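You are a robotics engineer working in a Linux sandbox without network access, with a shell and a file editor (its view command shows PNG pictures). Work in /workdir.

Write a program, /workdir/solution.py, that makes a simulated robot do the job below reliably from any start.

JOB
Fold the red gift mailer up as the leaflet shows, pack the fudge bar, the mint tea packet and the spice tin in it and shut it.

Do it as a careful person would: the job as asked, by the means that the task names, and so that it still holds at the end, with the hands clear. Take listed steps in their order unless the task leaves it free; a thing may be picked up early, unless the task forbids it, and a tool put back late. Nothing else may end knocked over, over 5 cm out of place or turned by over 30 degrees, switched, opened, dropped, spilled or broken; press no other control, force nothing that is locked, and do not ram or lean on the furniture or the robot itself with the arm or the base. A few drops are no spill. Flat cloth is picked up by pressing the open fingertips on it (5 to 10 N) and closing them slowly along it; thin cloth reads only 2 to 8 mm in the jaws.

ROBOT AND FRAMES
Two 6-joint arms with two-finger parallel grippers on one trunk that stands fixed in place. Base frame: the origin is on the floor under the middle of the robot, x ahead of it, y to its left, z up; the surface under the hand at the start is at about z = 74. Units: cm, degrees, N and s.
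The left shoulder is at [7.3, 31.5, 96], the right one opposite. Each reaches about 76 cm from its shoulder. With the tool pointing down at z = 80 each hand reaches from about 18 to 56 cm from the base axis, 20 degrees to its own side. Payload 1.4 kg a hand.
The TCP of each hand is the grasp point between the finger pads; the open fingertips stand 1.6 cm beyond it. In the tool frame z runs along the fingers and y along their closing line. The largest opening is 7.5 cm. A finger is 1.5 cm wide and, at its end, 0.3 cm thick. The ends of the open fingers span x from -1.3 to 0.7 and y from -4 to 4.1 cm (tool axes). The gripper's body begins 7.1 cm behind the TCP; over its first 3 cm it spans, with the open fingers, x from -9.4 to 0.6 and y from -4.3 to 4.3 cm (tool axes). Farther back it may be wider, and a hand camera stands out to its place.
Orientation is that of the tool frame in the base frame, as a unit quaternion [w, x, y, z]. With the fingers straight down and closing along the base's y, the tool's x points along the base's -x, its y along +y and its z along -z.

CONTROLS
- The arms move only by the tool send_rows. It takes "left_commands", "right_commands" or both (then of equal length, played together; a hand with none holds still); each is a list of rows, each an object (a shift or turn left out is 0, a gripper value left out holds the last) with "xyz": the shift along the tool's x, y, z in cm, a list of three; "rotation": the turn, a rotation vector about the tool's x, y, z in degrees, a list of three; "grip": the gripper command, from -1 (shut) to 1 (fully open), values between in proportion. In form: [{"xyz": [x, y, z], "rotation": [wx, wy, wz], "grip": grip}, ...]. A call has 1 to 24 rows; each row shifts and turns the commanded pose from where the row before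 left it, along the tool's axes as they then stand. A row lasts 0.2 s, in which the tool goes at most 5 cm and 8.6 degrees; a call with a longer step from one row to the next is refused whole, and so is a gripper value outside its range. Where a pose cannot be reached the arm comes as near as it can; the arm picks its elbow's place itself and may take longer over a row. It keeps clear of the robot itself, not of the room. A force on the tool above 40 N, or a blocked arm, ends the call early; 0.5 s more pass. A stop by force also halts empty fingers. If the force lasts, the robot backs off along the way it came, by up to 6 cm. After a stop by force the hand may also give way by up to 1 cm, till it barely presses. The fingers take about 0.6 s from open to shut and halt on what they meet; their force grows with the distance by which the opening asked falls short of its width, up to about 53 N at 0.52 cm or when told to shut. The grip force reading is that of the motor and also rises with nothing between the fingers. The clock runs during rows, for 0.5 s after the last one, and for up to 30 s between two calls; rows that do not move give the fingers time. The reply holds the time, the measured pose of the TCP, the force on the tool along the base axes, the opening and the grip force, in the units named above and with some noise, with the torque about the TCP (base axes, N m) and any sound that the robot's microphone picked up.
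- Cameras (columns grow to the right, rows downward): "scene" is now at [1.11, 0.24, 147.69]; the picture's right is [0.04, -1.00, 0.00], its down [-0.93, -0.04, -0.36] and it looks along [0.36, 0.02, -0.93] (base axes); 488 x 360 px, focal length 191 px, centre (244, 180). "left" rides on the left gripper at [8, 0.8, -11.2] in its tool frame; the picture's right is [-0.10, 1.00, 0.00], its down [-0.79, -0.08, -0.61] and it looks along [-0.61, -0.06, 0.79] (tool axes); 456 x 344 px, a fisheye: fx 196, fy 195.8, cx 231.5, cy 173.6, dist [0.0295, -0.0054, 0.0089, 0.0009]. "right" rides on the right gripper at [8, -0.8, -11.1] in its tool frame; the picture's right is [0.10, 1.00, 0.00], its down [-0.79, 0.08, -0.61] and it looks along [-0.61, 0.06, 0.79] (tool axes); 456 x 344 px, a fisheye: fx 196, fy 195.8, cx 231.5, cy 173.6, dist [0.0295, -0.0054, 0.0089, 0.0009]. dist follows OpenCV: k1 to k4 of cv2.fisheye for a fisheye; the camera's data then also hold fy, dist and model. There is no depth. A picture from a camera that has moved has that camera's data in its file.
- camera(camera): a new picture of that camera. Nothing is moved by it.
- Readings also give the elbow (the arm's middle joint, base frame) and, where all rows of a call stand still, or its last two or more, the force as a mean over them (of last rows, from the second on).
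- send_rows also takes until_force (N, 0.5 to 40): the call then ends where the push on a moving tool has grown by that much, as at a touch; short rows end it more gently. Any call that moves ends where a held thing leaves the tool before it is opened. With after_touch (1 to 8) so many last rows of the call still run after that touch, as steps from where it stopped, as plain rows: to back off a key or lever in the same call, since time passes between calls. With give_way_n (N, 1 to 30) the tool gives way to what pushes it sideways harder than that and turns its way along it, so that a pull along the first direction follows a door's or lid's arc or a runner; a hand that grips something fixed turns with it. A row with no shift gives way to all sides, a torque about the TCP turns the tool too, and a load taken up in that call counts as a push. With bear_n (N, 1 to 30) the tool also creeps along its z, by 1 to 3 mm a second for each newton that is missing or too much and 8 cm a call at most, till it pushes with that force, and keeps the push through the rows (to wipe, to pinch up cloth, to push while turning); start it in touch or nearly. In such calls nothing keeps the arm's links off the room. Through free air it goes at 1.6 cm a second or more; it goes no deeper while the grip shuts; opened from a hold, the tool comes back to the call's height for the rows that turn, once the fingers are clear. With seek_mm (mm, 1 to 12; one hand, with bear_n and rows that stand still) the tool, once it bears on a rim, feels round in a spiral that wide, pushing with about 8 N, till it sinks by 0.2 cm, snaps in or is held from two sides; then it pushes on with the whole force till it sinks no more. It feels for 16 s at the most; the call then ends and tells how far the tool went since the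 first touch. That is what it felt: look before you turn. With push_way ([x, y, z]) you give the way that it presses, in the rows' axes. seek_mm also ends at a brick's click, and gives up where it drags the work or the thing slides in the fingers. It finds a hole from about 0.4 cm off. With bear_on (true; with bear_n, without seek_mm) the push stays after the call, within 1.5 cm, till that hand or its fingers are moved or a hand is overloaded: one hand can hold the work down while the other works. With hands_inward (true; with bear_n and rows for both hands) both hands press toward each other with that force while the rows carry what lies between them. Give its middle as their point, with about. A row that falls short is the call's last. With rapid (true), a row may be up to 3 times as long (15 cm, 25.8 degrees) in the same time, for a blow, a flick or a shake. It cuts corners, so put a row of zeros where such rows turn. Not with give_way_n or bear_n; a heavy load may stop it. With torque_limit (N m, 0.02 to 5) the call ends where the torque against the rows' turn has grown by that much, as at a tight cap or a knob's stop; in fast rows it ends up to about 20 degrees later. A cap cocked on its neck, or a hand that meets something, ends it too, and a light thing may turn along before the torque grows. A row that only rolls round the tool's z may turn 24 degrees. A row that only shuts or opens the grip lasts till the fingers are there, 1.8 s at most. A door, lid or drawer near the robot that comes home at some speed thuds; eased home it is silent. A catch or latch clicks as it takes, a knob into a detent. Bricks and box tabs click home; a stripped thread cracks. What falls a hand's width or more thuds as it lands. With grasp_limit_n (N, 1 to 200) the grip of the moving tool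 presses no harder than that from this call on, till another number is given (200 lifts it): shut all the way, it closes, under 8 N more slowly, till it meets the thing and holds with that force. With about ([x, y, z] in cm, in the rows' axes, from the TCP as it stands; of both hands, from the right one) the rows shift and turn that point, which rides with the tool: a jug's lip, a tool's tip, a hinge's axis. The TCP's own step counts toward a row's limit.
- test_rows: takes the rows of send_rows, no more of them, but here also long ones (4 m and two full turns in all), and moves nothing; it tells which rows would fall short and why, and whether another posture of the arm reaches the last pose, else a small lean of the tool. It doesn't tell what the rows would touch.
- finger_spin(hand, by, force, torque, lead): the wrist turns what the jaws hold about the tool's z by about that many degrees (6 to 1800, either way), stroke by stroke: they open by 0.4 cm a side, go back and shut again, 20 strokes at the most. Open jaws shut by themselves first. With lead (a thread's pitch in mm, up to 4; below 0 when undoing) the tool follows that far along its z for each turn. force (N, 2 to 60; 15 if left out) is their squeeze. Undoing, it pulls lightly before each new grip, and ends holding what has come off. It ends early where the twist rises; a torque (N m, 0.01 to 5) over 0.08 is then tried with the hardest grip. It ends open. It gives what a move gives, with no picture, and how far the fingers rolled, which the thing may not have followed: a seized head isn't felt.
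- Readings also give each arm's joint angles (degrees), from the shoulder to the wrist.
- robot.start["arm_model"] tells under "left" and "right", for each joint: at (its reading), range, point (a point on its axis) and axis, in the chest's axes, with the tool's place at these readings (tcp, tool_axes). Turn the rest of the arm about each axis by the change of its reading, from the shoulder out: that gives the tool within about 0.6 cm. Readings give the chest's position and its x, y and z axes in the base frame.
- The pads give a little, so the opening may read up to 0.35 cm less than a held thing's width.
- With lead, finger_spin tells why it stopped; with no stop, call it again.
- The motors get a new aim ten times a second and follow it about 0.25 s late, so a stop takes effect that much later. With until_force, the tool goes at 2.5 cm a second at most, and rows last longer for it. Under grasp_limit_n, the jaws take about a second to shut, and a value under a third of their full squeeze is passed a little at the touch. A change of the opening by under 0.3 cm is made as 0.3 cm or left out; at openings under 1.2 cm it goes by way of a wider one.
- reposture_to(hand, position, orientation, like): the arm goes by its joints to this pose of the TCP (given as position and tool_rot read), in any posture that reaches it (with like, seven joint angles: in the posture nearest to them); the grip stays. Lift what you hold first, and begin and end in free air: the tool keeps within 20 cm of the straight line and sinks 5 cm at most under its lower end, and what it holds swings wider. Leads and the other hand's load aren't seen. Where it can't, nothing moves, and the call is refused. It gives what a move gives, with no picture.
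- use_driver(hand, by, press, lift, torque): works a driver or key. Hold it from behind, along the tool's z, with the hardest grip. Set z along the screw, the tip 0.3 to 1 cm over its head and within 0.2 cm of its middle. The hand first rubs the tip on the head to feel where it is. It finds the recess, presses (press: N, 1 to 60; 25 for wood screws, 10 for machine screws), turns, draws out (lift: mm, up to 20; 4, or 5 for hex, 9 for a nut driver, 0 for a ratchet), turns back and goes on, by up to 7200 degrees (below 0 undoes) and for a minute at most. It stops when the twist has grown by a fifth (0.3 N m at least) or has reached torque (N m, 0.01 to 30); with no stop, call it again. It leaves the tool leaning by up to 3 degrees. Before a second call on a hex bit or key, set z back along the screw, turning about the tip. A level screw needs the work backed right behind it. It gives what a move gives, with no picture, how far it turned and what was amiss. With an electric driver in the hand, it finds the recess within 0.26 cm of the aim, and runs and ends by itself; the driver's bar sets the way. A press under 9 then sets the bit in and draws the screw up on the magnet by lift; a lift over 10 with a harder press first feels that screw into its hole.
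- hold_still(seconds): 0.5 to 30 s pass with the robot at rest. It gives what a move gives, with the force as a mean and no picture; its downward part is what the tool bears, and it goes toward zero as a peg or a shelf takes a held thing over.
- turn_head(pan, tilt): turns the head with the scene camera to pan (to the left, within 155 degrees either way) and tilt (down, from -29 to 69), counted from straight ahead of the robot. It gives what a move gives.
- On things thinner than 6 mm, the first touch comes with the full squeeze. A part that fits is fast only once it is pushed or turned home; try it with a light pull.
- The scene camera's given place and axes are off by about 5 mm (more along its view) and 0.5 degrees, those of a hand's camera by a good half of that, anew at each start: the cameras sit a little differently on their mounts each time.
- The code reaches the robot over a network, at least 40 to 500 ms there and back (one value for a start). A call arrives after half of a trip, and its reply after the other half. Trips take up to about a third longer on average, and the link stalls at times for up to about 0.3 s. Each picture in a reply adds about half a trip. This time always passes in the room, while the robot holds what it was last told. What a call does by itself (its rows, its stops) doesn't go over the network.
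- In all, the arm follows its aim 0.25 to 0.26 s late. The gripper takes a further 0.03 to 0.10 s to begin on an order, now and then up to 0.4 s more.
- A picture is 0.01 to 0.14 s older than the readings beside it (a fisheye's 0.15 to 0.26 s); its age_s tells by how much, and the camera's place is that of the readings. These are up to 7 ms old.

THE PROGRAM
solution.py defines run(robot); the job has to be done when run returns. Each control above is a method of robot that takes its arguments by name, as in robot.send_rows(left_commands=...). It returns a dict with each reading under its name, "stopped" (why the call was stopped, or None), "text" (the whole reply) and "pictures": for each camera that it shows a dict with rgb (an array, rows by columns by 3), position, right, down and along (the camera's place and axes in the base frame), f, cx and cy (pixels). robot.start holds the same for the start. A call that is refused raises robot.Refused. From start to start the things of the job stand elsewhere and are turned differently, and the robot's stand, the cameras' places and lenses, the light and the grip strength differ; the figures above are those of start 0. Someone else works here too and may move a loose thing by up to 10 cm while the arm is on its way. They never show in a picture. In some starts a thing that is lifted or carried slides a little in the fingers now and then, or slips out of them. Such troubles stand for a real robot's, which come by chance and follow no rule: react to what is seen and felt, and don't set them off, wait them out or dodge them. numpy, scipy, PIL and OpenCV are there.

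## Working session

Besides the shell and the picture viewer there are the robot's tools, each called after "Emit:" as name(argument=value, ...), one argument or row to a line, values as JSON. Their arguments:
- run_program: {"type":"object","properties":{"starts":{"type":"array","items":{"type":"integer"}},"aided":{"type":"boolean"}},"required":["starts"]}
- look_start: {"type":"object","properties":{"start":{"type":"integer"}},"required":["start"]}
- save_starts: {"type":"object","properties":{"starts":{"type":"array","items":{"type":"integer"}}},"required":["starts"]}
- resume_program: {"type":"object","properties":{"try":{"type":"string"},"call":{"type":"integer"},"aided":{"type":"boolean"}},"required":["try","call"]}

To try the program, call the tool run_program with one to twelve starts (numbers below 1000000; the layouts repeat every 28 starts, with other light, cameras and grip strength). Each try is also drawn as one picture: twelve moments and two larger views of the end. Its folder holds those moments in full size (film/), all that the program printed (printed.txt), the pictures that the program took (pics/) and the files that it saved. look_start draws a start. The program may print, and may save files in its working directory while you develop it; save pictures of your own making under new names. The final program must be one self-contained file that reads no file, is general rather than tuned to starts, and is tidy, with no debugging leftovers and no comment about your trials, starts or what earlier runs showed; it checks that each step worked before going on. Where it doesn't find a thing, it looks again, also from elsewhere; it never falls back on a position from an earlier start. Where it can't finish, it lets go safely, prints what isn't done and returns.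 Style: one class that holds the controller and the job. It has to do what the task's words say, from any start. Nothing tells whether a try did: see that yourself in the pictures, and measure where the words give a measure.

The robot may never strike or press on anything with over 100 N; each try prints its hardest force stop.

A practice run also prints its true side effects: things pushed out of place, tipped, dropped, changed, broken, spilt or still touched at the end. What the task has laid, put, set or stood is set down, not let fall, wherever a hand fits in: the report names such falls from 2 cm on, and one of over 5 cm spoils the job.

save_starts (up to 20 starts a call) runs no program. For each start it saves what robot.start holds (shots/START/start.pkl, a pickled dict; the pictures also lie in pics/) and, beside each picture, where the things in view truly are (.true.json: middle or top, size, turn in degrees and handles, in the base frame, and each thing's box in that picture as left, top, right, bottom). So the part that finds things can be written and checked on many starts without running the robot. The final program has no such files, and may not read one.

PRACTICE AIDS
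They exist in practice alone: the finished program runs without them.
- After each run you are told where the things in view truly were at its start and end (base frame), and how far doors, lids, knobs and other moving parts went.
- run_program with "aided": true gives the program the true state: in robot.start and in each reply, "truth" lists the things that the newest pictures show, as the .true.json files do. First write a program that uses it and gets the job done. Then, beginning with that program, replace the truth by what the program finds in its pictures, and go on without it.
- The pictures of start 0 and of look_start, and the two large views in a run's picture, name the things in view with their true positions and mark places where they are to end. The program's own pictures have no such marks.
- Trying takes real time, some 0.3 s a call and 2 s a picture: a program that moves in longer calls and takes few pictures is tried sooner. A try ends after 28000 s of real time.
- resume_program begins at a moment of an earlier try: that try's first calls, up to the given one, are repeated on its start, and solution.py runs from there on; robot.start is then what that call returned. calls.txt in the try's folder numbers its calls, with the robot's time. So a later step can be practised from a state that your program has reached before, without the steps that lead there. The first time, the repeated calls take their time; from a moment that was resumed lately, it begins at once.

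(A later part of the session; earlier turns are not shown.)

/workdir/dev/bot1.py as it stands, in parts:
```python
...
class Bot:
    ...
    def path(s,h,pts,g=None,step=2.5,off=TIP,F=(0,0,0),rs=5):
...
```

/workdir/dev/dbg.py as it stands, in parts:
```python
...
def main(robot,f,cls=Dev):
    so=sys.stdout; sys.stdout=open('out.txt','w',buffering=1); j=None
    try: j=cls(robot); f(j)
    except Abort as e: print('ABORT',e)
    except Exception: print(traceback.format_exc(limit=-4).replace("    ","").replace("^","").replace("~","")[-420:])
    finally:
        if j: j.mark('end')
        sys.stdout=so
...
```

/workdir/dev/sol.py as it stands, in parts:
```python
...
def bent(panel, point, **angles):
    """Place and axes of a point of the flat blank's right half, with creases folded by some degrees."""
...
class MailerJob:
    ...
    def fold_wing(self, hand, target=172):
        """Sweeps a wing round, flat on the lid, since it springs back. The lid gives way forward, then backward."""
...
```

```bash
cd /workdir; cat dev/dbg.py dev/stub.py res.sh show.sh; ls dev; cat dev/exp.py; ./show.sh 091_start0 505 540
```

```text
import sys,os,pickle,glob,time,copy,traceback,importlib
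import sol
from sol import *
from PIL import Image
np.set_printoptions(precision=2,suppress=True,linewidth=200)
TN={'front wall':'front','back wall':'back','lid':'lid','tuck flap':'flap'}
for h in HANDS: TN.update({f'{h} front ear':f'{h} front ear',f'{h} back ear':f'{h} back ear',f'{h} lid wing':f'{h} wing',f'{h} outer wall':f'{h} outer',f'{h} wall top':f'{h} top',f'{h} inner wall':f'{h} inner'})
SHORT={n:''.join(w[0] for w in n.split()) if ' ' in n else n for n in NAMES}
STATIC=('robot','panel_map','edge_points','edge_normals','edge_panels','moved_by')
def overlay(j,view,x=None,scale=2):
    x=j.x if x is None else x
    im=cv2.resize(view['rgb'],None,fx=scale,fy=scale,interpolation=cv2.INTER_CUBIC)
    pts,pan,px,n,sil=j.visible_edges(view,x,*j.unfold(x)[:2])
    for p,s in zip(px,sil): cv2.circle(im,tuple(int(v) for v in (p+.5)*scale),1,(0,255,0) if s else (0,255,255),-1)
    cs,_=cv2.findContours(cv2.resize(view['clear'],None,fx=scale,fy=scale),cv2.RETR_LIST,cv2.CHAIN_APPROX_SIMPLE); cv2.drawContours(im,cs,-1,(60,60,255),1)
    return im
def slim(v): return {k:(w.copy() if k=='error' else w) for k,w in v.items() if k not in('light','red','redness','clear','warm','yellow')}
def errors(e,t,stale=(),lim=4):
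    d=e-t; d[5]=(d[5]+np.pi)%(2*np.pi)-np.pi; o=[]
    if np.hypot(*d[:2])>.35 or abs(d[5])>.025: o.append(f'{d[0]:.1f},{d[1]:.1f},{np.degrees(d[5]):.1f}')
    if np.hypot(*d[3:5])>.06: o.append(f'tip{np.degrees(np.hypot(*d[3:5])):.0f}')
    return ' '.join(o+[f'{SHORT[k]}{np.degrees(d[i]):+.0f}' for k,i in CREASE.items() if abs(d[i])>np.radians(lim) and k not in stale])
class Abort(Exception): pass
class Spy:
    def __init__(s,robot): s.r=robot; s.start=robot.start; s.Refused=robot.Refused; s.n=0; s.job=None; s.truth={}; s.marks=[]; s.see(robot.start)
    def see(s,r):
        for t in r.get('truth') or []:
            n=t['name'].replace('red gift mailer','').strip() or 'box'; s.truth[TN.get(n,n)]=dict(t,n=s.n)
    def __getattr__(s,k):
        f=getattr(s.r,k)
        def g(**kw):
            r=f(**kw); s.n+=1; s.see(r); s.last=r
            for key in r:
                if not key.startswith(('left_','right_','chest','head','text','truth','time','stopped','pictures','taken')) and 'allow a turn' not in key and 'stops so far' not in key: print('NOTE',s.n,key,str(r[key])[:200])
            for l in r['text'].split(chr(10)):
                if any(w in l.lower() for w in ('click','sound','thud','heard','crack','snap')): print('SOUND',s.n,l[:160])
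            if r.get("stopped"): print("STOP",s.n,r["stopped"][:60],r["left_wrist_force"],r["right_wrist_force"])
            return r
        return g
class Dev(MailerJob):
    def __init__(s,robot):
        spy=Spy(robot)
        if robot.start.get('time',1)>0.01 or 'arm_model' not in robot.start:
            src=pickle.load(open('/workdir/dev/resume.pkl','rb')); s.pinned={}; s.treats={}; s.unsettled=set(); s.__dict__.update(src['state']); s.tries={}; s.trace=(); s.until=None; s.patience=3; s.cheat=False; spy.n=src['n']; spy.truth=src['truth']; spy.see(robot.start); s.robot=spy; s.build_model()
            if 'left_position' in robot.start: assert np.abs(np.array(robot.start['right_position'])-s.reading['right_position']).max()<1.5,'wrong resume state'
        else: MailerJob.__init__(s,spy)
    def mark(s,name):
        st={k:v for k,v in s.__dict__.items() if k not in STATIC}; st['reading']={k:v for k,v in s.reading.items() if k!='pictures'}
        pickle.dump(dict(state=st,n=s.robot.n,truth=s.robot.truth),open(f'm_{name}.pkl','wb')); print(f'== {name} call {s.robot.n} t={s.reading["time"]}')
    def shoot(s,c):
        v=MailerJob.shoot(s,c); n=f'p{s.robot.n:03d}_{c}'; v['n']=s.robot.n
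        if not s.inlook: pickle.dump(dict(view=slim(v),x=s.x.copy(),cov=s.cov.copy(),truth=copy.deepcopy(s.robot.truth),n=s.robot.n),open(n+'.pkl','wb')); Image.fromarray(v['rgb']).save(n+'.png')
        return v
    inlook=False; cheat=False
    def look(s,shift=.4):
        s.inlook=True; s.n0=s.robot.n
        try: return MailerJob.look(s,shift)
        finally: s.inlook=False
    def update(s,views,shift):
        rec=dict(views=[slim(v) for v in views],x=s.x.copy(),cov=s.cov.copy(),shift=shift,tag=sys._getframe(3).f_code.co_name+'<'+sys._getframe(4).f_code.co_name,pinned=list(s.pinned),done=set(s.done),arms=s.arms); drift=dict(s.drift)
        if not hasattr(s,'bias'): s.bias=np.zeros(3)
        MailerJob.update(s,views,shift); est=s.x.copy(); out=''
        if 'box' in s.robot.truth:
            s.tx=est.copy(); t=s.true_state(s.n0); t[22:]=rec['x'][22:]; t[[0,1,5]]+=s.bias; rec['true']=t; rec['stale']=set(s.stale); out=errors(est,t,s.stale)
            if s.cheat:
                for k in s.stale: t[CREASE[k]]=rec['x'][CREASE[k]]
                if np.hypot(*t[3:5])<.03: t[2:5]=0
                s.x=t.copy(); s.drift=drift; c=s.cov; s.cov=rec['cov']*0; s.cov[22:,22:]=rec['cov'][22:,22:]; s.cov[:22,:22]=np.diag(np.minimum(np.diag(c)[:22],[.04]*3+[1e-4]*3+[1e-3]*16))
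        pickle.dump(rec,open(f'l{s.robot.n:03d}.pkl','wb')); s.show(f"L {rec['tag']} [{out}]",since=s.n0)
    def calibrate(s):
        MailerJob.calibrate(s)
        if 'box' in s.robot.truth:
            s.tx=s.x.copy(); x=s.true_state(s.robot.n-1); s.bias=s.x[[0,1,5]]-x[[0,1,5]]; s.bias[2]=(s.bias[2]+np.pi)%(2*np.pi)-np.pi; print('bias',s.bias*[1,1,57.3],'edge',s.edge,'place',s.blank_place)
    def insist(s,what,done,step,*a,**k):
        def step2(*a):
            s.mark(f'{s.robot.n:03d}'); s.tries=getattr(s,'tries',{}); k=what+str([s.angle(n)>v for n,v in (('front',10),('back',6),('back',22),('left inner',12),('right inner',12))]); s.tries[k]=s.tries.get(k,0)+1
            if s.tries[k]>s.patience: raise Abort(what)
            step(*a)
        if s.until and s.until in what: raise Abort('until')
        MailerJob.insist(s,what,done,step2,*a,**k)
    until=None; patience=3; trace=()
    def work(s,hand,*stops,offset=TIP,**k):
        if sys._getframe(1).f_code.co_name not in s.trace: return MailerJob.work(s,hand,*stops,offset=offset,**k)
        for st in stops:
            MailerJob.work(s,hand,st,offset=offset,**k); offset=st.get('pad',offset); s.log(' . '+','.join('%.1f'%a for a in st.get('push',(0,0,0))),hand,offset)
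    def align(s,goal):
        MailerJob.align(s,goal); s.mark(f'{s.robot.n:03d}')
    def log(s,tag='',hand=None,offset=TIP): s.show(tag,hand,np.asarray(offset)*[1,SIDE[hand] if hand else 1,1])
    def peek(s,*cams):
        for c in cams: s.shoot(c)
    def true_state(s,since=None):
        from scipy.optimize import least_squares
        T={k:t for k,t in s.robot.truth.items() if t['n']>=(since or s.robot.n)}; T['box']=s.robot.truth['box']; x=getattr(s,'tx',s.x).copy(); t=T['box']; x[:2]=t['centre'][:2]; x[5]=np.radians(t['yaw']); x[2:5]=0
        for k in CREASE:
            if k in T and 'now' in T[k]: x[CREASE[k]]=np.radians(T[k]['now'])
        def res(d):
            y=x.copy(); y[:22]+=d; R,S,_=s.unfold(y); o=[d[:6]*[1,1,.1,1,1,10],[d[CREASE[k]]*(100 if k in T else .05) for k in CREASE]]
            for i,n in enumerate(NAMES):
                k='box' if i==0 else n
                if k in T:
                    P=np.array(PANELS[n][3]); o.append(R[i]@np.r_[(P.min(0)+P.max(0))/2,.15]+S[i]-T[k]['centre'])
            return np.concatenate(o)
        x[:22]+=least_squares(res,np.zeros(22),loss='soft_l1',f_scale=.2,max_nfev=15).x; s.tx=x; kids={k:[n for i,n in enumerate(NAMES) if s.moved_by[i,NAMES.index(k)]] for k in CREASE}
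        s.stale={k for k in CREASE if not any(n in T for n in kids[k])}; return x
    def show(s,tag='',hand=None,offset=TIP,since=None):
        T=s.robot.truth; t=T.get('box'); f=lambda v:','.join('%.1f'%a for a in v); o,B=s.frame(); out=f'{s.robot.n} {tag}'
        if hand:
            p,R=s.chain(hand,s.goal[hand])[:2]; out+=f" d {f((p+R@offset-o)@B)} at {f((s.point(hand,offset)-o)@B)} F {','.join('%.0f'%a for a in np.array(s.reading[hand+'_wrist_force'])@B)}"
        if t: x=np.degrees(s.true_state(since)); out+=f" | {f(t['centre'])} {t['yaw']:.0f} t{t['tilt']} "+' '.join(f"{SHORT[k]}={x[CREASE[k]]:.0f}{'?' if k in s.stale else ''}" for k in CREASE if abs(x[CREASE[k]])>1.5)
        print(out)
    def items(s):
        o,B=s.ground(); print('  items',' | '.join(f"{n[:3]} {np.round(s.robot.truth[n]['centre'],1).tolist()} box {np.round((s.robot.truth[n]['centre']-o)@B,1).tolist()} {s.robot.truth[n]['yaw']:.0f} t{s.robot.truth[n]['tilt']}{'' if s.robot.truth[n]['n']==s.robot.n else '?'}" for n in TREATS if n in s.robot.truth))
def main(robot,f,cls=Dev):
    so=sys.stdout; sys.stdout=open('out.txt','w',buffering=1); j=None
    try: j=cls(robot); f(j)
    except Abort as e: print('ABORT',e)
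    except Exception: print(traceback.format_exc(limit=-4).replace("    ","").replace("^","").replace("~","")[-420:])
    finally:
        if j: j.mark('end')
        sys.stdout=so
def offline(start=0):
    class R: pass
    r=R(); r.start=pickle.load(open(f'/workdir/shots/{start}/start.pkl','rb')); return MailerJob(r)
def loadview(j,f):
    d=pickle.load(open(f,'rb')); j.x=d['x']; j.cov=d['cov']; return j.develop(d['view']),d
import sys; sys.path.insert(0,'/workdir/dev')
from exp import *
def job(j): j.do_job()
def run(robot): main(robot,job)
#!/bin/bash
# usage: res.sh run mark : choose the state for resume_program
cp /workdir/runs/$1/m_$2.pkl /workdir/dev/resume.pkl; python3 -c "
import pickle; print('$1 call',pickle.load(open('/workdir/dev/resume.pkl','rb'))['n'])"
#!/bin/bash
# usage: show.sh RUNDIR [first-call last-call]
python3 /workdir/dev/brief.py /workdir/runs/$1/out.txt | grep -v "${X:-^==\|seen\|gripped\| set d\|plan\|pushed\|L align\|more d}" | awk -v a=${2:-0} -v b=${3:-9999} '{n=($1~/^[0-9]+$/)?$1:($2~/^[0-9]+$/?$2:n)} n>=a&&n<=b' | cut -c1-${W:-150}
__pycache__
bot0.py
bot1.py
brief.py
build.sh
c1.py
c2.py
c3.py
c4.py
clr.py
d1.py
d2.py
d3.py
dbg.py
dry.py
ed.py
ev.py
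exp.py
f1.py
fit_014_start12.pkl
fit_014_start20.pkl
h1.py
h2.py
half.npy
kin.py
mont.py
old_shut_v1.txt
ov.py
r1.py
rect.py
resume.pkl
seq.py
sol.py
stub.py
t1.py
t2.py
t3.py
tr.py
vis0.py
from dbg import *
def trial(j,h,tag,*a,**k):
    try: return trial1(j,h,tag,*a,**k)
    except Trouble as e: print(tag,e)
def trial1(j,h,tag,e,n,rot,off,N,names,grip=1,top=1.6,lead=1.2,step=.3,press=1):
    e=np.array([*e,0.]); n=np.array([*n,0.]); off=np.array(off); T=j.robot.truth
    j.travel(h,dict(at=e+lead*n+[0,0,4],rot=rot),offset=off,grip=grip)
    j.work(h,dict(at=e+lead*n+[0,0,1]),dict(at=e+lead*n+[0,0,-.4],pace=.5),offset=off); z0=j.local(h,off)[2]
    j.work(h,dict(at=e+[0,0,z0-.15]),dict(push=-N*n+[0,0,-2]),dict(push=-N*n+[0,0,-press],rows=3),dict(push=-N*n+[0,0,-1.5]),offset=off,pace=.4); p=j.local(h,off); out=f'{tag} z0 {z0:.2f} edge {(p-e)@n:.2f} z {p[2]:.2f}:'
    for z in np.arange(step,top+.01,step):
        j.work(h,dict(at=p+[0,0,z],push=-N*n),offset=off); q=j.local(h,off)
        out+=f' [{(q-p)@n:.1f} {q[2]-p[2]:.1f} '+'/'.join('%.0f'%T[k]['now'] for k in names)+']'
        if (q-p)@n<-1.2: break
    j.work(h,dict(at=q+[0,0,.3]),dict(at=e+2*n+[0,0,q[2]+.5]),dict(at=e+2*n+[0,0,4]),offset=off)
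    print(out,'rest','/'.join('%.0f'%T[k]['now'] for k in names),T['box']['centre'],T['box']['yaw']); return sum(T[k]['now'] for k in names)
509 L take_front<fold_wing [-0.3,-0.1,-1.0] | 39.8,1.3,74.1 -90 t0 
509 front held 0.24 d 3.8,-5.7,4.2 at 3.7,-5.6,4.0 F 0,0,17 | 
512 over d -3.5,7.8,13.2 at -3.8,8.2,13.0 F -4,-5,5 | 39.8,1.4,74.1 -90 t0 lid=-29 lw=0
518 L fold_wing<step2 [-0.3,-0.3,-0.7] | lid=-26 flap=73? lw=13
518 >> the left wing is not folded | 
521 over d -3.5,7.9,13.2 at -3.7,8.1,12.8 F -3,-4,2 | lid=-29 flap=71 lw=0
527 L fold_wing<step2 [-0.3,-0.3,-0.7] | lid=-26 flap=74? lw=11
527 >> the left wing is not folded | 
530 over d -3.5,7.9,13.2 at -3.7,8.0,12.8 F -2,-5,4 | lid=-29 flap=71 lw=0
536 L fold_wing<step2 [-0.3,-0.3,-0.8 lid-4] | lid=-26 flap=73? lw=11
536 >> the left wing is not folded | 
ABORT the left wing is not folded
```

```bash
cd /workdir; for s in 0 1 2 6 7 10 13 22 27; do echo "--- $s"; grep -n "wing is not folded" -B3 -A4 runs/091_start$s/out.txt | grep -v "^[0-9]*-==" | grep "over\|L take_front<fold_w\|L fold_wing" | head -4| cut -c1-260; done; ls runs/091_start0 | head -30; cat runs/091_start0/printed.txt | head
```

```text
--- 0
191-503 L take_front<fold_wing [-0.2,-0.5,-0.4 lid-4] | 39.6,1.3,74.1 -89 t0 front=91 back=89 lid=-26 flap=71 lfe=90? lbe=90? lw=-5? lo=90 lt=80 li=99 rfe=90? rbe=90? ro=90 rt=80 ri=99
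192-509 L take_front<fold_wing [-0.3,-0.1,-1.0] | 39.8,1.3,74.1 -90 t0 front=91 back=89 lid=-25 flap=71 lfe=90? lbe=90? lw=-5? lo=90 lt=80 li=99 rfe=90? rbe=90? ro=90 rt=80 ri=99
194-512 over d -3.5,7.8,13.2 at -3.8,8.2,13.0 F -4,-5,5 | 39.8,1.4,74.1 -90 t0 front=91 back=89 lid=-29 flap=71 lfe=90? lbe=90? lo=90 lt=80 li=99 rfe=90? rbe=90? ro=90 rt=80 ri=99
195-518 L fold_wing<step2 [-0.3,-0.3,-0.7] | 39.8,1.4,74.1 -90 t0 front=91 back=89 lid=-26 flap=73? lfe=90? lbe=90? lw=13 lo=90 lt=80 li=99 rfe=90? rbe=90? ro=90 rt=80 ri=99
--- 1
201-506 L take_front<fold_wing [] | 40.4,0.2,74.1 -89 t0 front=91 back=89 lid=-28 flap=73 lfe=90? lbe=90? lo=90 lt=80 li=99 rfe=90? rbe=90? rw=-7 ro=90 rt=80 ri=99
202-512 L take_front<fold_wing [-0.4,-0.0,-0.6] | 40.4,0.2,74.1 -89 t0 front=91 back=89 lid=-28 flap=73 lfe=90? lbe=90? lo=90 lt=80 li=99 rfe=90? rbe=90? rw=-7 ro=90 rt=80 ri=99
204-515 over d -3.5,8.1,13.1 at -3.8,8.5,12.7 F -4,-4,3 | 40.4,0.3,74.1 -89 t0 front=91 back=89 lid=-33 flap=66 lfe=90? lbe=90? lo=90 lt=80 li=99 rfe=90? rbe=90? rw=-7? ro=90 rt=80 ri=99
205-521 L fold_wing<step2 [-0.5,-0.0,-0.3] | 40.4,0.3,74.1 -89 t0 front=91 back=89 lid=-29 flap=67? lfe=90? lbe=90? lw=13 lo=90 lt=80 li=99 rfe=90? rbe=90? rw=-7 ro=90 rt=80 ri=99
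--- 2
204-548 L take_front<fold_wing [-0.1,0.5,-0.1] | 39.3,-0.4,74.1 -90 t0 front=91 back=89 lid=-27 flap=72 lfe=90? lbe=90? lw=-5? lo=90 lt=80 li=99 rfe=90 rbe=90 ro=90 rt=80 ri=99
205-554 L take_front<fold_wing [-0.3,0.7,-0.6] | 39.6,-0.3,74.1 -91 t0 front=91 back=89 lid=-27 flap=69? lfe=90? lbe=90? lw=-6? lo=90 lt=80 li=99 rfe=89? rbe=89 ro=90 rt=81 ri=99
207-557 over d -3.5,8.0,13.2 at -3.7,8.1,13.1 F -3,-5,4 | 39.6,-0.3,74.1 -91 t0 front=91 back=88 lid=-35 flap=72 lfe=90? lbe=90? lw=169 lo=90 lt=80 li=99 rfe=89? rbe=89 ro=90 rt=80 ri=99
208-563 L fold_wing<step2 [-0.3,0.7,-0.1 lw+5] | 39.6,-0.3,74.1 -91 t0 front=91 back=89 lid=-28 flap=73? lfe=90? lbe=90? lw=100 lo=90 lt=80 li=99 rfe=89? rbe=89 ro=90 rt=80 ri=99
--- 6
240-634 L take_front<fold_wing [] | 39.8,0.3,74.1 -89 t0 front=91 back=89 lid=-27 flap=72 lfe=90? lbe=90? lo=90 lt=80 li=99 rfe=90? rbe=90? rw=-6 ro=90 rt=80 ri=99
241-640 L take_front<fold_wing [0.0,0.5,-0.5] | 39.9,0.4,74.1 -90 t0 front=91 back=89 lid=-27 flap=72 lfe=90? lbe=90? lo=90 lt=80 li=99 rfe=90? rbe=90? rw=-6 ro=90 rt=80 ri=99
243-643 over d -3.5,8.0,13.2 at -3.9,8.4,12.7 F -3,-5,4 | 39.9,0.4,74.1 -90 t0 front=91 back=89 lid=-32 flap=72 lfe=90? lbe=90? lo=90 lt=80 li=99 rfe=90? rbe=90? rw=-6? ro=90 rt=80 ri=99
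244-649 L fold_wing<step2 [0.0,0.4,-0.3] | 39.9,0.4,74.1 -90 t0 front=91 back=89 lid=-27 flap=73? lfe=90? lbe=90? lw=14 lo=90 lt=80 li=99 rfe=90? rbe=90? rw=-6 ro=90 rt=80 ri=99
--- 7
215-541 L take_front<fold_wing [] | 39.4,-0.2,74.1 -90 t0 front=91 back=89 lid=-27 flap=72 lfe=90? lbe=90? lo=90 lt=80 li=99 rfe=90? rbe=90? rw=-3 ro=90 rt=81 ri=98
216-547 L take_front<fold_wing [-0.2,0.5,0.2] | 39.3,-0.2,74.1 -91 t0 front=91 back=89 lid=-26 flap=72 lfe=90? lbe=90? lo=90 lt=81 li=99 rfe=90? rbe=90? rw=-3 ro=90 rt=81 ri=98
218-550 over d -3.5,7.9,13.2 at -3.7,8.6,12.6 F -4,-5,3 | 39.3,-0.2,74.1 -91 t0 front=91 back=89 lid=-33 flap=71 lfe=90? lbe=90? lo=90 lt=81 li=99 rfe=90? rbe=90? rw=-3? ro=90 rt=81 ri=98
219-556 L fold_wing<step2 [-0.2,0.4,0.6] | 39.3,-0.2,74.1 -91 t0 front=91 back=89 lid=-27 flap=74? lfe=90? lbe=90? lw=14 lo=90 lt=81 li=99 rfe=90? rbe=90? rw=-3 ro=90 rt=81 ri=98
--- 10
208-527 L take_front<fold_wing [] | 38.6,0.6,74.1 -89 t0 front=91 back=89 lid=-27 flap=72 lfe=90? lbe=90? lw=-3? lo=90 lt=80 li=99 rfe=90? rbe=90? ro=90 rt=80 ri=99
209-534 L take_front<fold_wing [flap+4] | 37.6,0.6,74.1 -90 t0 front=91 back=89 lid=-27 flap=72 lfe=90? lbe=90? lw=-4? lo=90 lt=80 li=99 rfe=90? rbe=90? ro=90 rt=80 ri=99
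211-537 over d -3.5,8.0,13.2 at -3.9,8.2,13.2 F -3,-6,4 | 37.5,0.6,74.1 -90 t0 front=91 back=88 lid=-37 flap=72 lfe=90? lbe=90? lw=158 lo=90 lt=80 li=99 rfe=90? rbe=90? ro=90 rt=80 ri=99
212-543 L fold_wing<step2 [] | 37.5,0.6,74.1 -90 t0 front=91 back=89 lid=-27 flap=74? lfe=90? lbe=90? lw=93 lo=90 lt=80 li=99 rfe=90? rbe=90? ro=90 rt=80 ri=99
--- 13
195-524 L take_front<fold_wing [] | 38.3,0.1,74.1 -89 t0 front=91 back=89 lid=-27 flap=72 lfe=90? lbe=90? lw=-5? lo=90 lt=81 li=99 rfe=90? rbe=90? ro=90 rt=80 ri=99
196-530 L take_front<fold_wing [-0.1,0.4,-0.6] | 38.5,0.2,74.1 -90 t0 front=91 back=89 lid=-26 flap=72 lfe=90? lbe=90? lw=-5? lo=90 lt=81 li=99 rfe=90? rbe=90? ro=90 rt=80 ri=99
198-533 over d -3.5,8.0,13.2 at -4.1,8.3,12.8 F -3,-4,3 | 38.5,0.2,74.1 -90 t0 front=91 back=89 lid=-31 flap=71 lfe=90? lbe=90? lo=90 lt=81 li=99 rfe=90? rbe=90? ro=90 rt=80 ri=99
199-539 L fold_wing<step2 [] | 38.5,0.2,74.1 -90 t0 front=91 back=89 lid=-27 flap=72? lfe=90? lbe=90? lw=14 lo=90 lt=81 li=99 rfe=90? rbe=90? ro=90 rt=80 ri=99
--- 22
191-497 L take_front<fold_wing [0.1,-0.5,-1.0] | 37.8,0.9,74.1 -88 t0 front=91 back=89 lid=-26 flap=71 lfe=90? lbe=90? lw=-3? lo=90 lt=81 li=98 rfe=90? rbe=90? ro=90 rt=80 ri=99
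192-503 L take_front<fold_wing [-0.1,-0.2,-1.7] | 37.8,1.0,74.1 -89 t0 front=91 back=89 lid=-26 flap=71 lfe=90? lbe=90? lw=-5? lo=90 lt=81 li=98 rfe=90? rbe=90? ro=90 rt=80 ri=99
194-506 over d -3.5,7.9,13.2 at -4.2,8.4,12.8 F -3,-3,4 | 37.8,1.0,74.1 -89 t0 front=91 back=89 lid=-30 flap=71 lfe=90? lbe=90? lw=2 lo=90 lt=81 li=98 rfe=90? rbe=90? ro=90 rt=80 ri=99
195-512 L fold_wing<step2 [0.0,-0.4,-1.1] | 37.8,1.0,74.1 -89 t0 front=91 back=89 lid=-27 flap=71? lfe=90? lbe=90? lw=15 lo=90 lt=81 li=98 rfe=90? rbe=90? ro=90 rt=80 ri=99
--- 27
198-498 L take_front<fold_wing [] | 39.2,0.6,74.1 -91 t0 front=91 back=89 lid=-27 flap=72 lfe=90? lbe=90? lw=-4? lo=90 lt=82 li=98 rfe=90? rbe=90? ro=90 rt=80 ri=99
199-504 L take_front<fold_wing [] | 39.3,0.7,74.1 -92 t0 front=91 back=89 lid=-26 flap=72 lfe=90? lbe=90? lw=-7 lo=90 lt=82 li=98 rfe=90? rbe=90? ro=90 rt=80 ri=99
201-507 over d -3.5,8.0,13.2 at -3.5,8.1,12.7 F -2,-5,3 | 39.3,0.7,74.1 -92 t0 front=91 back=88 lid=-34 flap=72 lfe=90? lbe=90? lw=169 lo=90 lt=82 li=98 rfe=90? rbe=90? ro=90 rt=80 ri=99
202-513 L fold_wing<step2 [] | 39.3,0.7,74.1 -92 t0 front=91 back=89 lid=-27 flap=72 lfe=89? lbe=90? lw=100 lo=90 lt=82 li=98 rfe=90? rbe=90? ro=90 rt=80 ri=99
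calls.txt
film
film.png
l103.pkl
l108.pkl
l112.pkl
l118.pkl
l122.pkl
l128.pkl
l138.pkl
l145.pkl
l155.pkl
l162.pkl
l177.pkl
l191.pkl
l196.pkl
l201.pkl
l207.pkl
l213.pkl
l224.pkl
l231.pkl
l251.pkl
l257.pkl
l263.pkl
l269.pkl
l279.pkl
l289.pkl
l299.pkl
l328.pkl
l336.pkl
```

```bash
cd /workdir; cat src/20_see.py
```

```text
    # ---------------------------------------------------------------- the mailer's model

    def build_model(self):
        """Samples the panels' edges, and draws a map that tells the panel at each place of the flat blank."""
        self.panel_map = np.full((1000, 1100), -1, np.int16)
        points, normals, panels = [], [], []
        self.moved_by = np.zeros((len(NAMES), len(NAMES)), bool)
        for i, (name, (parent, _, _, outline)) in enumerate(PANELS.items()):
            outline = np.array(outline, float)
            cv2.fillPoly(self.panel_map, [np.round((outline + [27.5, 16]) * 320 - 8).astype(np.int32)], i, shift=4)
            if parent:
                self.moved_by[i] = self.moved_by[NAMES.index(parent)]
                self.moved_by[i, i] = True
            for a, b in zip(outline, np.roll(outline, -1, 0)):
                count = int(np.linalg.norm(b - a) / .7)
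                along = unit(b - a)
                for t in (np.arange(count) + 1) / (count + 1):
                    points.append([*(a + (b - a) * t), CARD / 2])
                    normals.append([along[1], -along[0], 0])
                    panels.append(i)
        self.edge_points, self.edge_normals, self.edge_panels = np.array(points), np.array(normals), np.array(panels)

    def frame(self, x=None):
        """Origin and axes of the mailer."""
        x = self.x if x is None else x
        return x[:3] + TABLE * UP, turn([x[3], x[4], 0]) @ turn(x[5] * UP)

    def angle(self, name):
        return np.degrees(self.x[CREASE[name]])

    def unfold(self, x):
        """For each panel the map from the flat blank to the base frame, and the twist of its crease."""
        shift, rot = self.frame(x)
        rots, shifts, twists = [rot], [shift], [np.zeros(6)]
        for name in NAMES[1:]:
            parent, pivot, axis, _ = PANELS[name]
            i, pivot, axis = NAMES.index(parent), np.array([*pivot, CARD / 2]), np.array([*axis, 0.])
            at, way = rots[i] @ pivot + shifts[i], rots[i] @ axis
            rots.append(rots[i] @ turn(axis * x[CREASE[name]]))
            shifts.append(at - rots[-1] @ pivot)
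            twists.append(np.r_[way, cross(at, way)])
        return np.array(rots), np.array(shifts), np.array(twists)

    def cast(self, rots, shifts, origin, rays, panels=np.arange(len(NAMES))):
        """The nearest of some panels (-1 for none) that each ray meets, and its distance."""
        starts = np.einsum('kij,ki->kj', rots[panels], origin - shifts[panels])[:, None]
        ways = rays @ rots[panels]
        depth = (CARD / 2 - starts[..., 2]) / np.where(np.abs(ways[..., 2]) < 1e-6, 1e-6, ways[..., 2])
        columns, rows = (np.clip((starts[..., i] + depth * ways[..., i] + corner) * 20, 0, last).astype(int)
                         for i, corner, last in ((0, 27.5, 1099), (1, 16, 999)))
        hit = (self.panel_map[rows, columns] == panels[:, None]) & (depth > 0)
        depth = np.where(hit, depth, np.inf)
        return np.where(hit.any(0), panels[depth.argmin(0)], -1), depth.min(0)

    # ---------------------------------------------------------------- cameras

    def shoot(self, camera):
        """Takes a picture and keeps with it what the fitting needs."""
        view = dict(self.robot.camera(camera=camera)['pictures'][camera], name=camera)
        view['at'] = np.array(view['position'], float)
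        view['axes'] = Rotation.from_matrix(np.column_stack([view['right'], view['down'], view['along']])).as_matrix()
        view['error'] = np.zeros(7)
        view['arms'] = {hand: (self.joints(hand), self.reading[hand + '_gripper_width']) for hand in HANDS}
        if camera in HANDS:
            view['q'] = self.read_joints(camera)
            view['bend'] = self.bend(camera, view['q'])
            p, rot = self.chain(camera, view['q'])[:2]
            view['at'], view['axes'] = (view['at'] - p) @ rot, rot.T @ view['axes']
        return self.develop(view)

    def develop(self, view):
        rgb = cv2.GaussianBlur(view['rgb'].astype(np.float32), (0, 0), .7)
        view['light'] = np.log(rgb.sum(2) + 20)
        view['red'] = rgb[..., 0] - 1.25 * rgb[..., 1]
        view['redness'] = (rgb[..., 0] - rgb[..., 1]) / (rgb[..., 0] + rgb[..., 1] + 10)
        view['clear'] = self.clear_of_robot(view)
        tint = -np.diff(np.log(rgb + 6))
        pixel = self.pixels(view, self.table_grid(1, 0)[22:-22, 28:56])
        pixel = pixel[(sample(view['clear'], pixel) > 0) & (sample(view['redness'], pixel) < .28)]
        for i, name in enumerate(('warm', 'yellow')):
            view[name] = tint[..., i] - (np.median(sample(tint[..., i], pixel)) if len(pixel) else 0)
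        return view

    def place_camera(self, view, x=None):
        """A view's camera pose, the pose of what carries it, and the twists of its mount and of the view's own error."""
        x = self.x if x is None else x
        name = view['name']
        if name in HANDS:
            p, rot, points, axes = self.chain(name, view['q'] + view['bend'] + x[OFFSET[name]] + view['error'][:6])
        else:
            p, rot = np.zeros(3), np.eye(3)
        mount = x[MOUNT[name]] + (0 if name in HANDS else view['error'][:6])
        at, look = p + rot @ (view['at'] + mount[:3]), rot @ turn(mount[3:]) @ view['axes']
        mount_twists = np.block([[np.zeros((3, 3)), rot.T], [rot.T, cross(at, rot.T)]])
        return at, look, (p, rot), mount_twists, np.hstack([axes, cross(points, axes)]) if name in HANDS else mount_twists

    def project(self, view, local, x=None):
        """Pixels of points given in a camera's own axes."""
        scale = 1 + (self.x if x is None else x)[LENS[view['name']]]
        if view.get('model') == 'fisheye':
            radius = np.hypot(local[..., 0], local[..., 1]) + 1e-9
            theta = np.minimum(np.arctan2(radius, local[..., 2]), 1.5)
            scale = scale * theta * np.polyval([*view['dist'][::-1], 1], theta ** 2) / radius
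        else:
            scale = scale / np.maximum(local[..., 2], 1)
        return local[..., :2] * scale[..., None] * [view['f'], view.get('fy', view['f'])] + [view['cx'], view['cy']]

    def pixels(self, view, points):
        at, look = self.place_camera(view)[:2]
        return self.project(view, (points - at) @ look)

    def clear_of_robot(self, view):
        """Mask of the pixels that neither the arms nor the fisheye's rim hide."""
        height, width = view['rgb'].shape[:2]
        mask = np.zeros((height, width), np.uint8)
        mask[4:-4, 4:-4] = 1
        if view['name'] in HANDS:
            mask &= cv2.circle(np.zeros_like(mask), (width // 2, height // 2), width // 2 - 10, 1, -1)
        at, look = self.place_camera(view)[:2]
        for hand, (q, opening) in view['arms'].items():
            p, rot, points, _ = self.chain(hand, q)
            own = hand == view['name']
            if own:
                p, rot = self.place_camera(view)[2]
            for hull in self.hand_hulls(opening)[:4 if own else 5]:
                local = (p + hull @ rot.T - at) @ look
                local = np.concatenate([local + (local[:, None] - local) * t for t in (0, .25, .5)]).reshape(-1, 3)
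                local = local[unit(local)[:, 2] > .15]
                if len(local) > 2:
                    corners = cv2.convexHull(np.round(self.project(view, local)).astype(np.int32))
                    cv2.fillConvexPoly(mask, corners, 0)
                    cv2.polylines(mask, [corners], True, 0, 7)
            for a, b in [] if own else zip(points[1:5], points[2:6]):
                for local in (np.linspace(a, b, 10) - at) @ look:
                    if unit(local)[2] > .2:
                        radius = view['f'] * 4.8 / max(np.linalg.norm(local), 6)
                        cv2.circle(mask, tuple(int(v) for v in self.project(view, local)), int(radius), 0, -1)
        return mask

    # ---------------------------------------------------------------- fitting the model to pictures

    def visible_edges(self, view, x, rots, shifts):
        """The model's edge points that a view should show: place, panel, pixel, outward normal and kind."""
        at, look = self.place_camera(view, x)[:2]
        rot, panels = rots[self.edge_panels], self.edge_panels
        middle = np.einsum('nij,nj->ni', rot, self.edge_points) + shifts[panels]
        outward, face = np.einsum('nij,nj->ni', rot, self.edge_normals), rot[:, :, 2]
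        distance = np.linalg.norm(middle - at, axis=1)
        ray = (middle - at) / distance[:, None]
        slant = (ray * face).sum(1)
        points = middle - face * np.sign(slant)[:, None] * CARD / 2
        across = unit(cross(ray, cross(face, outward)))
        across *= np.sign((across * outward).sum(1))[:, None]
        pixel = self.project(view, (points - at) @ look, x)
        along = unit(self.project(view, (points + .05 * cross(face, outward) - at) @ look, x) - pixel)
        normal = along[:, ::-1] * [1, -1]
        normal *= np.sign(((self.project(view, (points + .05 * across - at) @ look, x) - pixel) * normal).sum(1))[:, None]
        margin = across * (2.5 / view['f'])
        inside, _ = self.cast(rots, shifts, at, ray - margin)
        outside, behind = self.cast(rots, shifts, at, ray + margin)
        beyond, _ = self.cast(rots, shifts, at, ray + 2 * margin)
        contrast = np.abs((face * rots[outside, :, 2]).sum(1)) < .8
        silhouette = (outside < 0) & (beyond < 0)
        overlap = (outside >= 0) & (outside != panels) & ((behind > distance + 2) | contrast & (behind > distance - 1))
        keep = (inside == panels) & (np.abs(slant) > .12) & (silhouette | overlap) & (((points - at) @ look)[:, 2] > 1)
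        for reach in (-3, 3):
            keep &= sample(view['clear'], pixel + reach * normal) > 0
        return points[keep], panels[keep], pixel[keep], normal[keep], silhouette[keep]

    def edge_strength(self, view, pixel, normal, silhouette, steps):
        """How much each place along the normals looks like the edge: red to not red, or a step of light."""
        places = pixel[:, None] + steps[:, None] * normal[:, None]
        red, light = sample(view['red'], places), sample(view['light'], places)
        inner = sample(view['red'], places - 2.5 * normal[:, None])
        is_red = sample(view['redness'], places - 2.5 * normal[:, None]) > .3
        stays_red = sample(view['redness'], places + 2.5 * normal[:, None]) > .3
        fall = -gaussian_filter1d(red, 1.2, order=1, mode='nearest') * 6 / np.maximum(inner, 15)
        step = np.abs(gaussian_filter1d(light, 1.2, order=1, mode='nearest')) * 30
        strength = np.where(silhouette[:, None], fall * ~stays_red, np.minimum(step, .6 + .1 * step) * stays_red)
        return strength * is_red * (sample(view['clear'], places) > 0)

    def best_step(self, strength, steps, reach):
        """Offset of the likeliest edge along each normal, and its strength."""
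        peaks = (strength[:, 1:-1] >= strength[:, :-2]) & (strength[:, 1:-1] >= strength[:, 2:])
        best = (peaks * strength[:, 1:-1] * np.exp(-.5 * (steps[1:-1] / reach) ** 2)).argmax(1) + 1
        before, peak, after = (strength[np.arange(len(best)), best + k] for k in (-1, 0, 1))
        between = np.clip(.5 * (after - before) / np.maximum(2 * peak - before - after, 1e-6), -.5, .5)
        return steps[best] + .5 * between, peak

    def finger_edges(self, view, x, steps, reach):
        """Matches the open fingers' outlines, which tell how the camera sits on the hand."""
        at, look, (p, rot) = self.place_camera(view, x)[:3]
        points, normals = [], []
        for side in (1, -1):
            for i, (a, b) in enumerate(np.array(FINGER_EDGES) * [1, side, 1]):
                line = p + np.linspace(a, b, 2 + int(np.linalg.norm(b - a) / .5)) @ rot.T
                pixel = self.project(view, (line - at) @ look, x)
                normal = unit(np.gradient(pixel, axis=0))[:, ::-1] * [1, -1]
                points.append(line)
                normals.append(normal * np.sign(normal[:, :1]) * side * (1 if i < 2 else -1))
        points, normal = np.vstack(points), np.vstack(normals)
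        places = self.project(view, (points - at) @ look, x)[:, None] + steps[:, None] * normal[:, None]
        rise = gaussian_filter1d(sample(view['rgb'][..., 0].astype(np.float32), places), 1.6, order=1, mode='nearest') / 15
        found, strength = self.best_step(rise, steps, reach)
        return points, normal, found, np.clip(2 * strength - .6, 0, 1)

    def wrenches(self, view, x, points, normal):
        """How far each edge moves along its normal in the picture, for a twist of its point and for the lens."""
        at, look = self.place_camera(view, x)[:2]
        local = (points - at) @ look
        pixel = self.project(view, local, x)
        pull = np.stack([((self.project(view, local + .01 * row, x) - pixel) * normal).sum(1) for row in look], 1) * 100
        return np.hstack([cross(points, pull), pull]), ((pixel - [view['cx'], view['cy']]) * normal).sum(1)

    def fit(self, views, reaches=(6, 4, 3, 2, 1.5, 1.5), start=None, fingers=False):
        """Fits the estimate to the edges in some views. Gives the state, its covariance and the edges' agreement."""
        x = (self.x if start is None else start).copy()
        size = SIZE + 7 * len(views)
        prior = np.zeros((size, size))
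        prior[:SIZE, :SIZE] = np.linalg.inv(self.cov)
        for i, view in enumerate(views):
            spread = np.radians([.12, .12, .15, .25, .25, .3]) if view['name'] in HANDS else [.03] * 3 + [.0005] * 3
            own = np.arange(7) + SIZE + 7 * i
            prior[own, own] = np.r_[spread, .3] ** -2.
            view['error'] = np.zeros(7)
        for reach in reaches:
            steps = np.arange(-2 * reach - 1, 2 * reach + 1.1, .5)
            rots, shifts, twists = self.unfold(x)
            pose_twists = np.block([[np.zeros((3, 3)), np.eye(3)], [np.eye(3), cross(shifts[0], np.eye(3))]])
            normal_matrix = prior.copy()
            gradient = -prior @ np.concatenate([x - self.x] + [view['error'] for view in views])
            seen, matched = np.zeros(len(NAMES)), np.zeros(len(NAMES))
            for i, view in enumerate(views):
                name, own = view['name'], SIZE + 7 * i
                mount_twists, own_twists = self.place_camera(view, x)[3:]
                points, panels, pixel, normal, silhouette = self.visible_edges(view, x, rots, shifts)
                found, strength = self.best_step(self.edge_strength(view, pixel, normal, silhouette, steps), steps, reach)
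                miss = found - view['error'][6] * silhouette
                trust = np.clip(3 * strength - .6, 0, 1) * np.where(silhouette, 1, .3)
                wrench, zoom = self.wrenches(view, x, points, normal)
                jac = np.zeros((len(points), size))
                jac[:, POSE] = wrench @ pose_twists.T
                jac[:, 6:22] = (wrench @ twists.T * self.moved_by[panels])[:, 1:]
                jac[:, MOUNT[name]] = -wrench @ mount_twists.T
                jac[:, own:own + 6] = -wrench @ own_twists.T
                jac[:, own + 6], jac[:, LENS[name]] = silhouette, zoom
                if name in HANDS:
                    jac[:, OFFSET[name]] = jac[:, own:own + 6]
                np.add.at(seen, panels, np.where(silhouette, 1, .3))
                np.add.at(matched, panels, trust * (np.abs(miss) < 1.5))
                if fingers and name in HANDS:
                    points, normal, finger_miss, finger_trust = self.finger_edges(view, x, steps, reach)
                    wrench, zoom = self.wrenches(view, x, points, normal)
                    more = np.zeros((len(points), size))
                    more[:, MOUNT[name]], more[:, LENS[name]] = -wrench @ mount_twists.T, zoom
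                    jac, miss, trust = np.vstack([jac, more]), np.r_[miss, finger_miss], np.r_[trust, finger_trust]
                weight = trust / (1 + (miss / (.6 * reach)) ** 2) ** 2 / max(1, .6 * reach) ** 2
                normal_matrix += (jac.T * weight) @ jac
                gradient += jac.T @ (weight * miss)
            step = np.linalg.solve(normal_matrix, gradient)
            x += step[:SIZE]
            for i, view in enumerate(views):
                view['error'] = view['error'] + step[SIZE + 7 * i:SIZE + 7 * i + 7]
        return dict(x=x, cov=np.linalg.inv(normal_matrix)[:SIZE, :SIZE], seen=seen, matched=matched,
                    share=matched.sum() / (seen.sum() + 1), errors=[view['error'] for view in views])

    def accept(self, views, result):
        self.x, self.cov = result['x'], result['cov']
        for view, error in zip(views, result['errors']):
            view['error'] = error
            if view['name'] in HANDS:
                self.drift[view['name']] = error[:6]

    def doubt(self, shift, bend=0.):
        """Widens the estimate of the mailer's place by some cm, and of its bent, loose creases by some degrees."""
        self.cov[POSE, POSE] += np.diag(np.square([shift, shift, 0, 0, 0, shift / 12]))
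        for name, i in CREASE.items():
            self.cov[i, i] += np.radians(.05 + np.clip(abs(self.angle(name)) / 3, 0, bend) * (not self.is_fixed(name))) ** 2

    def expect(self, spread, hand='', **angles):
        """Sets creases, those of a side for its hand, to the angles that a move should have left them at."""
        for name, angle in angles.items():
            i = CREASE[name if name in CREASE else f"{hand} {name.replace('_', ' ')}"]
            self.cov[i] = self.cov[:, i] = 0
            self.x[i], self.cov[i, i] = np.radians(angle), np.radians(spread) ** 2

    def expect_tip(self, tipped):
        """Sets the base flat on the table, or tipped up about its back crease with the back wall flat instead."""
        origin, axes = self.frame()
        hinge, way = origin + axes @ [0, 5.65, 0], np.r_[5.65, -heading(np.degrees(self.x[5]))[:2]] * tipped
        link = np.eye(SIZE)
        link[2:5] = np.outer(way, link[CREASE['back']])
        self.x, self.cov = link @ self.x, link @ self.cov @ link.T
        self.x[:3] = np.r_[hinge[:2], 0] - self.frame()[1] @ [0, 5.65, 0]
        self.cov[2:5, 2:5] += np.radians(2) ** 2 * np.outer(way, way) + 1e-6 * np.eye(3)

    def table_grid(self, cell, height=CARD):
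        xs, ys = np.meshgrid(np.arange(5, 95, cell), np.arange(-70, 70, cell))
        return np.stack([xs, ys, np.full_like(xs, TABLE + height)], -1)

    def search(self, view, turns):
        """Slides and turns the mailer's silhouette over the scene picture; gives the state that covers the red best."""
        cell, x = .7, self.x.copy()
        grid = self.table_grid(cell)
        pixel = self.pixels(view, grid)
        red = (np.where(sample(view['redness'], pixel) > .3, 1, -1) * sample(view['clear'], pixel)).astype(np.float32)
        red = cv2.copyMakeBorder(red, 48, 48, 48, 48, cv2.BORDER_CONSTANT, value=0)
        at = self.place_camera(view)[0]
        patch = np.stack([*np.meshgrid(np.arange(-48, 49) * cell, np.arange(-48, 49) * cell), np.zeros((97, 97))], -1)
        rays = unit(patch + [x[0], x[1], TABLE + CARD] - at).reshape(-1, 3)
        best = -np.inf, x
        for change in turns:
            trial = x.copy()
            trial[5] += np.radians(change)
            shape = (self.cast(*self.unfold(trial)[:2], at, rays)[0] >= 0).reshape(97, 97).astype(np.float32)
            scores = cv2.matchTemplate(red, shape, cv2.TM_CCORR)
            row, column = np.unravel_index(scores.argmax(), scores.shape)
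            if scores[row, column] > best[0]:
                trial[:2] = grid[row, column, :2]
                best = scores[row, column], trial
        return best[1]

    def look(self, shift=.4):
        """Brings the estimate up to date, after the mailer may have moved by some cm. Gives the head's view."""
        hands = [hand for hand in HANDS if shift < 3 and abs(self.point(hand)[1]) < 41]
        if hands:
            self.wait(.5)
        self.doubt(shift, 1.5 if hands else .5)
        views = [self.shoot(camera) for camera in ('scene', *hands)]
        self.update(views, shift)
        return views[0]

    def sight_lines(self, view):
        """A camera's place, rays toward the mailer, and the area of red (above 0) or of other things that each shows."""
        at, look = self.place_camera(view)[:2]
        way = self.frame()[0] + self.frame()[1] @ [0, 5, 4] - at
        step = .7 / np.clip(np.linalg.norm(way), 27, 70)
        turns = np.stack(np.meshgrid(*[np.arange(-1.15, 1.15, step)] * 2), -1).reshape(-1, 2)
        theta = np.linalg.norm(turns, axis=1, keepdims=True)
        local = np.hstack([turns * np.sinc(theta / np.pi), np.cos(theta)])
        local = local[np.linalg.norm(cross(local, way @ look), axis=1) < 34]
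        pixel = self.project(view, local)
        lit = np.clip(2 * (sample(view['light'], pixel) - 4.6), 0, 1)
        area = .5 * np.clip((sample(view['redness'], pixel) - .3) / .06, -lit, 1) * sample(view['clear'], pixel)
        return at, local[area != 0] @ look.T, area[area != 0]

    def merit(self, lines, result):
        """How well a fit explains the pictures: by the red that its panels cover, and by their edges."""
        rots, shifts, _ = self.unfold(result['x'])
        covered = sum(area[self.cast(rots, shifts, at, rays)[0] >= 0].sum() for at, rays, area in lines)
        return covered + (.8 * result['matched'] - .3 * result['seen']).sum()

    def scan(self, lines, x, name):
        """The angle at which a crease's panels cover the red best, and what that gains over its angle in x."""
        moved, x, now = self.moved_by[:, NAMES.index(name)], x.copy(), x[CREASE[name]]
        rots, shifts, _ = self.unfold(x)
        free = [self.cast(rots, shifts, at, rays, np.flatnonzero(~moved))[0] < 0 for at, rays, _ in lines]
        lines = [(at, rays[kept], area[kept]) for (at, rays, area), kept in zip(lines, free)]
        angles, gains = np.r_[now, np.radians(np.arange(*SWING[name.split()[-1]], 6))], []
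        for x[CREASE[name]] in angles:
            rots, shifts, _ = self.unfold(x)
            gains.append(sum(area[self.cast(rots, shifts, at, rays, np.flatnonzero(moved))[0] >= 0].sum() for at, rays, area in lines))
        gains = np.array(gains) - gains[0] - 2 * np.abs(angles - now)
        return gains.max(), angles[gains.argmax()]

    def refit(self, views, lines, tipped):
        """Fits the estimate, then tries other angles for the creases that are unsure or whose edges aren't found."""
        spreads, tried = np.degrees(np.sqrt(np.diag(self.cov))), {'back'} if tipped else set()
        best = self.fit(views)
        best['merit'] = self.merit(lines, best)
        for _ in range(4):
            missed = (best['seen'] - 1.6 * best['matched']) @ self.moved_by
            names = [name for i, name in enumerate(NAMES) if name.split()[-1] in SWING and name not in tried
                     and not self.is_fixed(name) and (missed[i] > 2 or spreads[CREASE[name]] > 4.5)]
            gain, angle, name = max([(*self.scan(lines, best['x'], name), name) for name in names] + [(0, 0, '')])
            if gain < 3:
                break
            tried.add(name)
            kept = self.x.copy(), self.cov.copy()
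            self.expect(8, **{name: np.degrees(angle)})
            other = self.fit(views)
            other['merit'] = self.merit(lines, other)
            if other['merit'] > best['merit'] + 3:
                best = other
            else:
                self.x, self.cov = kept
        return best

    def is_fixed(self, name):
        """Whether a latched side holds a crease."""
        words = name.split()
        return bool(self.done) if name in ('front', 'back') else words[0] in self.done and words[-1] != 'wing'

    def update(self, views, shift):
        """Fits the estimate to some views, and searches the table for the mailer if it isn't where it should be."""
        prior, lines, results = (self.x, self.cov), [self.sight_lines(view) for view in views], []
        may_tip = not self.pinned and 1.5 < self.angle('back') < 55
        for searching in (False, True)[shift >= 3:]:
            for tipped in (False, True)[:1 + may_tip]:
                self.x, self.cov = prior
                self.expect_tip(tipped)
                if searching:
                    self.doubt(3)
                    self.x = self.search(views[0], range(-32, 33, 4))
                results.append(self.refit(views, lines, tipped))
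                results[-1]['merit'] -= 10 * searching
            self.result = max(results, key=lambda result: result['merit'])
            if self.result['share'] > .6:
                break
        self.accept(views, self.result)
```

```bash
cd /workdir; grep "^==" runs/091_start0/out.txt | tail -6; grep "^==" runs/091_start7/out.txt | tail -6; cp solution.py /tmp/stub_now.py; cat solution.py; ./res.sh 091_start0 518
cat > solution.py <<'E'
import sys; sys.path.insert(0,'/workdir/dev')
from exp import *
def job(j):
    j.trace=('fold_wing',)
    j.fold_wing('left')
def run(robot): main(robot,job)
E
python3 - <<'E'
import sys; sys.path.insert(0,'/workdir/dev')
from sol import *
for rest in (-26,):
  for angle in np.linspace(-5,172,12):
    given = max(rest, -14) + 6
    lid = np.interp(angle, (0, 25, 100, 170), (rest + 2, given, given, min(rest, -12) - 8))
    at,axes=bent('wing', (np.interp(angle, (100, 150), (12.3, 13)), 19, -.6), back=89, lid=lid, wing=angle)
    print(round(angle),round(lid),at.round(1),axes[:,2].round(2))
E
```

```text
== 476 call 476 t=896.1
== 499 call 499 t=934.3
== 518 call 518 t=969.0
== 527 call 527 t=990.0
== 536 call 536 t=1011.2
== end call 536 t=1011.2
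== 514 call 514 t=978.2
== 537 call 537 t=1015.0
== 556 call 556 t=1048.5
== 565 call 565 t=1069.2
== 574 call 574 t=1089.8
== end call 574 t=1089.8
import sys; sys.path.insert(0,'/workdir/dev')
from exp import *
def job(j): j.do_job()
def run(robot): main(robot,job)
091_start0 call 518
-5 -24 [12.2  9.3 12.5] [ 0.09 -0.9   0.42]
11 -17 [12.4  7.6 13.2] [-0.19 -0.93  0.3 ]
27 -8 [12.2  5.5 13.6] [-0.46 -0.88  0.14]
43 -8 [11.7  4.5 13.8] [-0.69 -0.72  0.11]
59 -8 [10.9  3.6 13.9] [-0.86 -0.5   0.08]
75 -8 [ 9.9  3.  14. ] [-0.97 -0.25  0.04]
92 -8 [ 8.8  2.6 14.1] [-1.    0.03 -0.  ]
108 -11 [ 7.6  2.9 14.2] [-0.95  0.3  -0.06]
124 -17 [ 6.3  3.7 14.5] [-0.83  0.53 -0.17]
140 -23 [ 5.1  4.9 14.4] [-0.65  0.7  -0.31]
156 -29 [ 4.1  6.5 14. ] [-0.41  0.79 -0.45]
172 -34 [ 3.5  8.1 13.2] [-0.14  0.81 -0.57]
```

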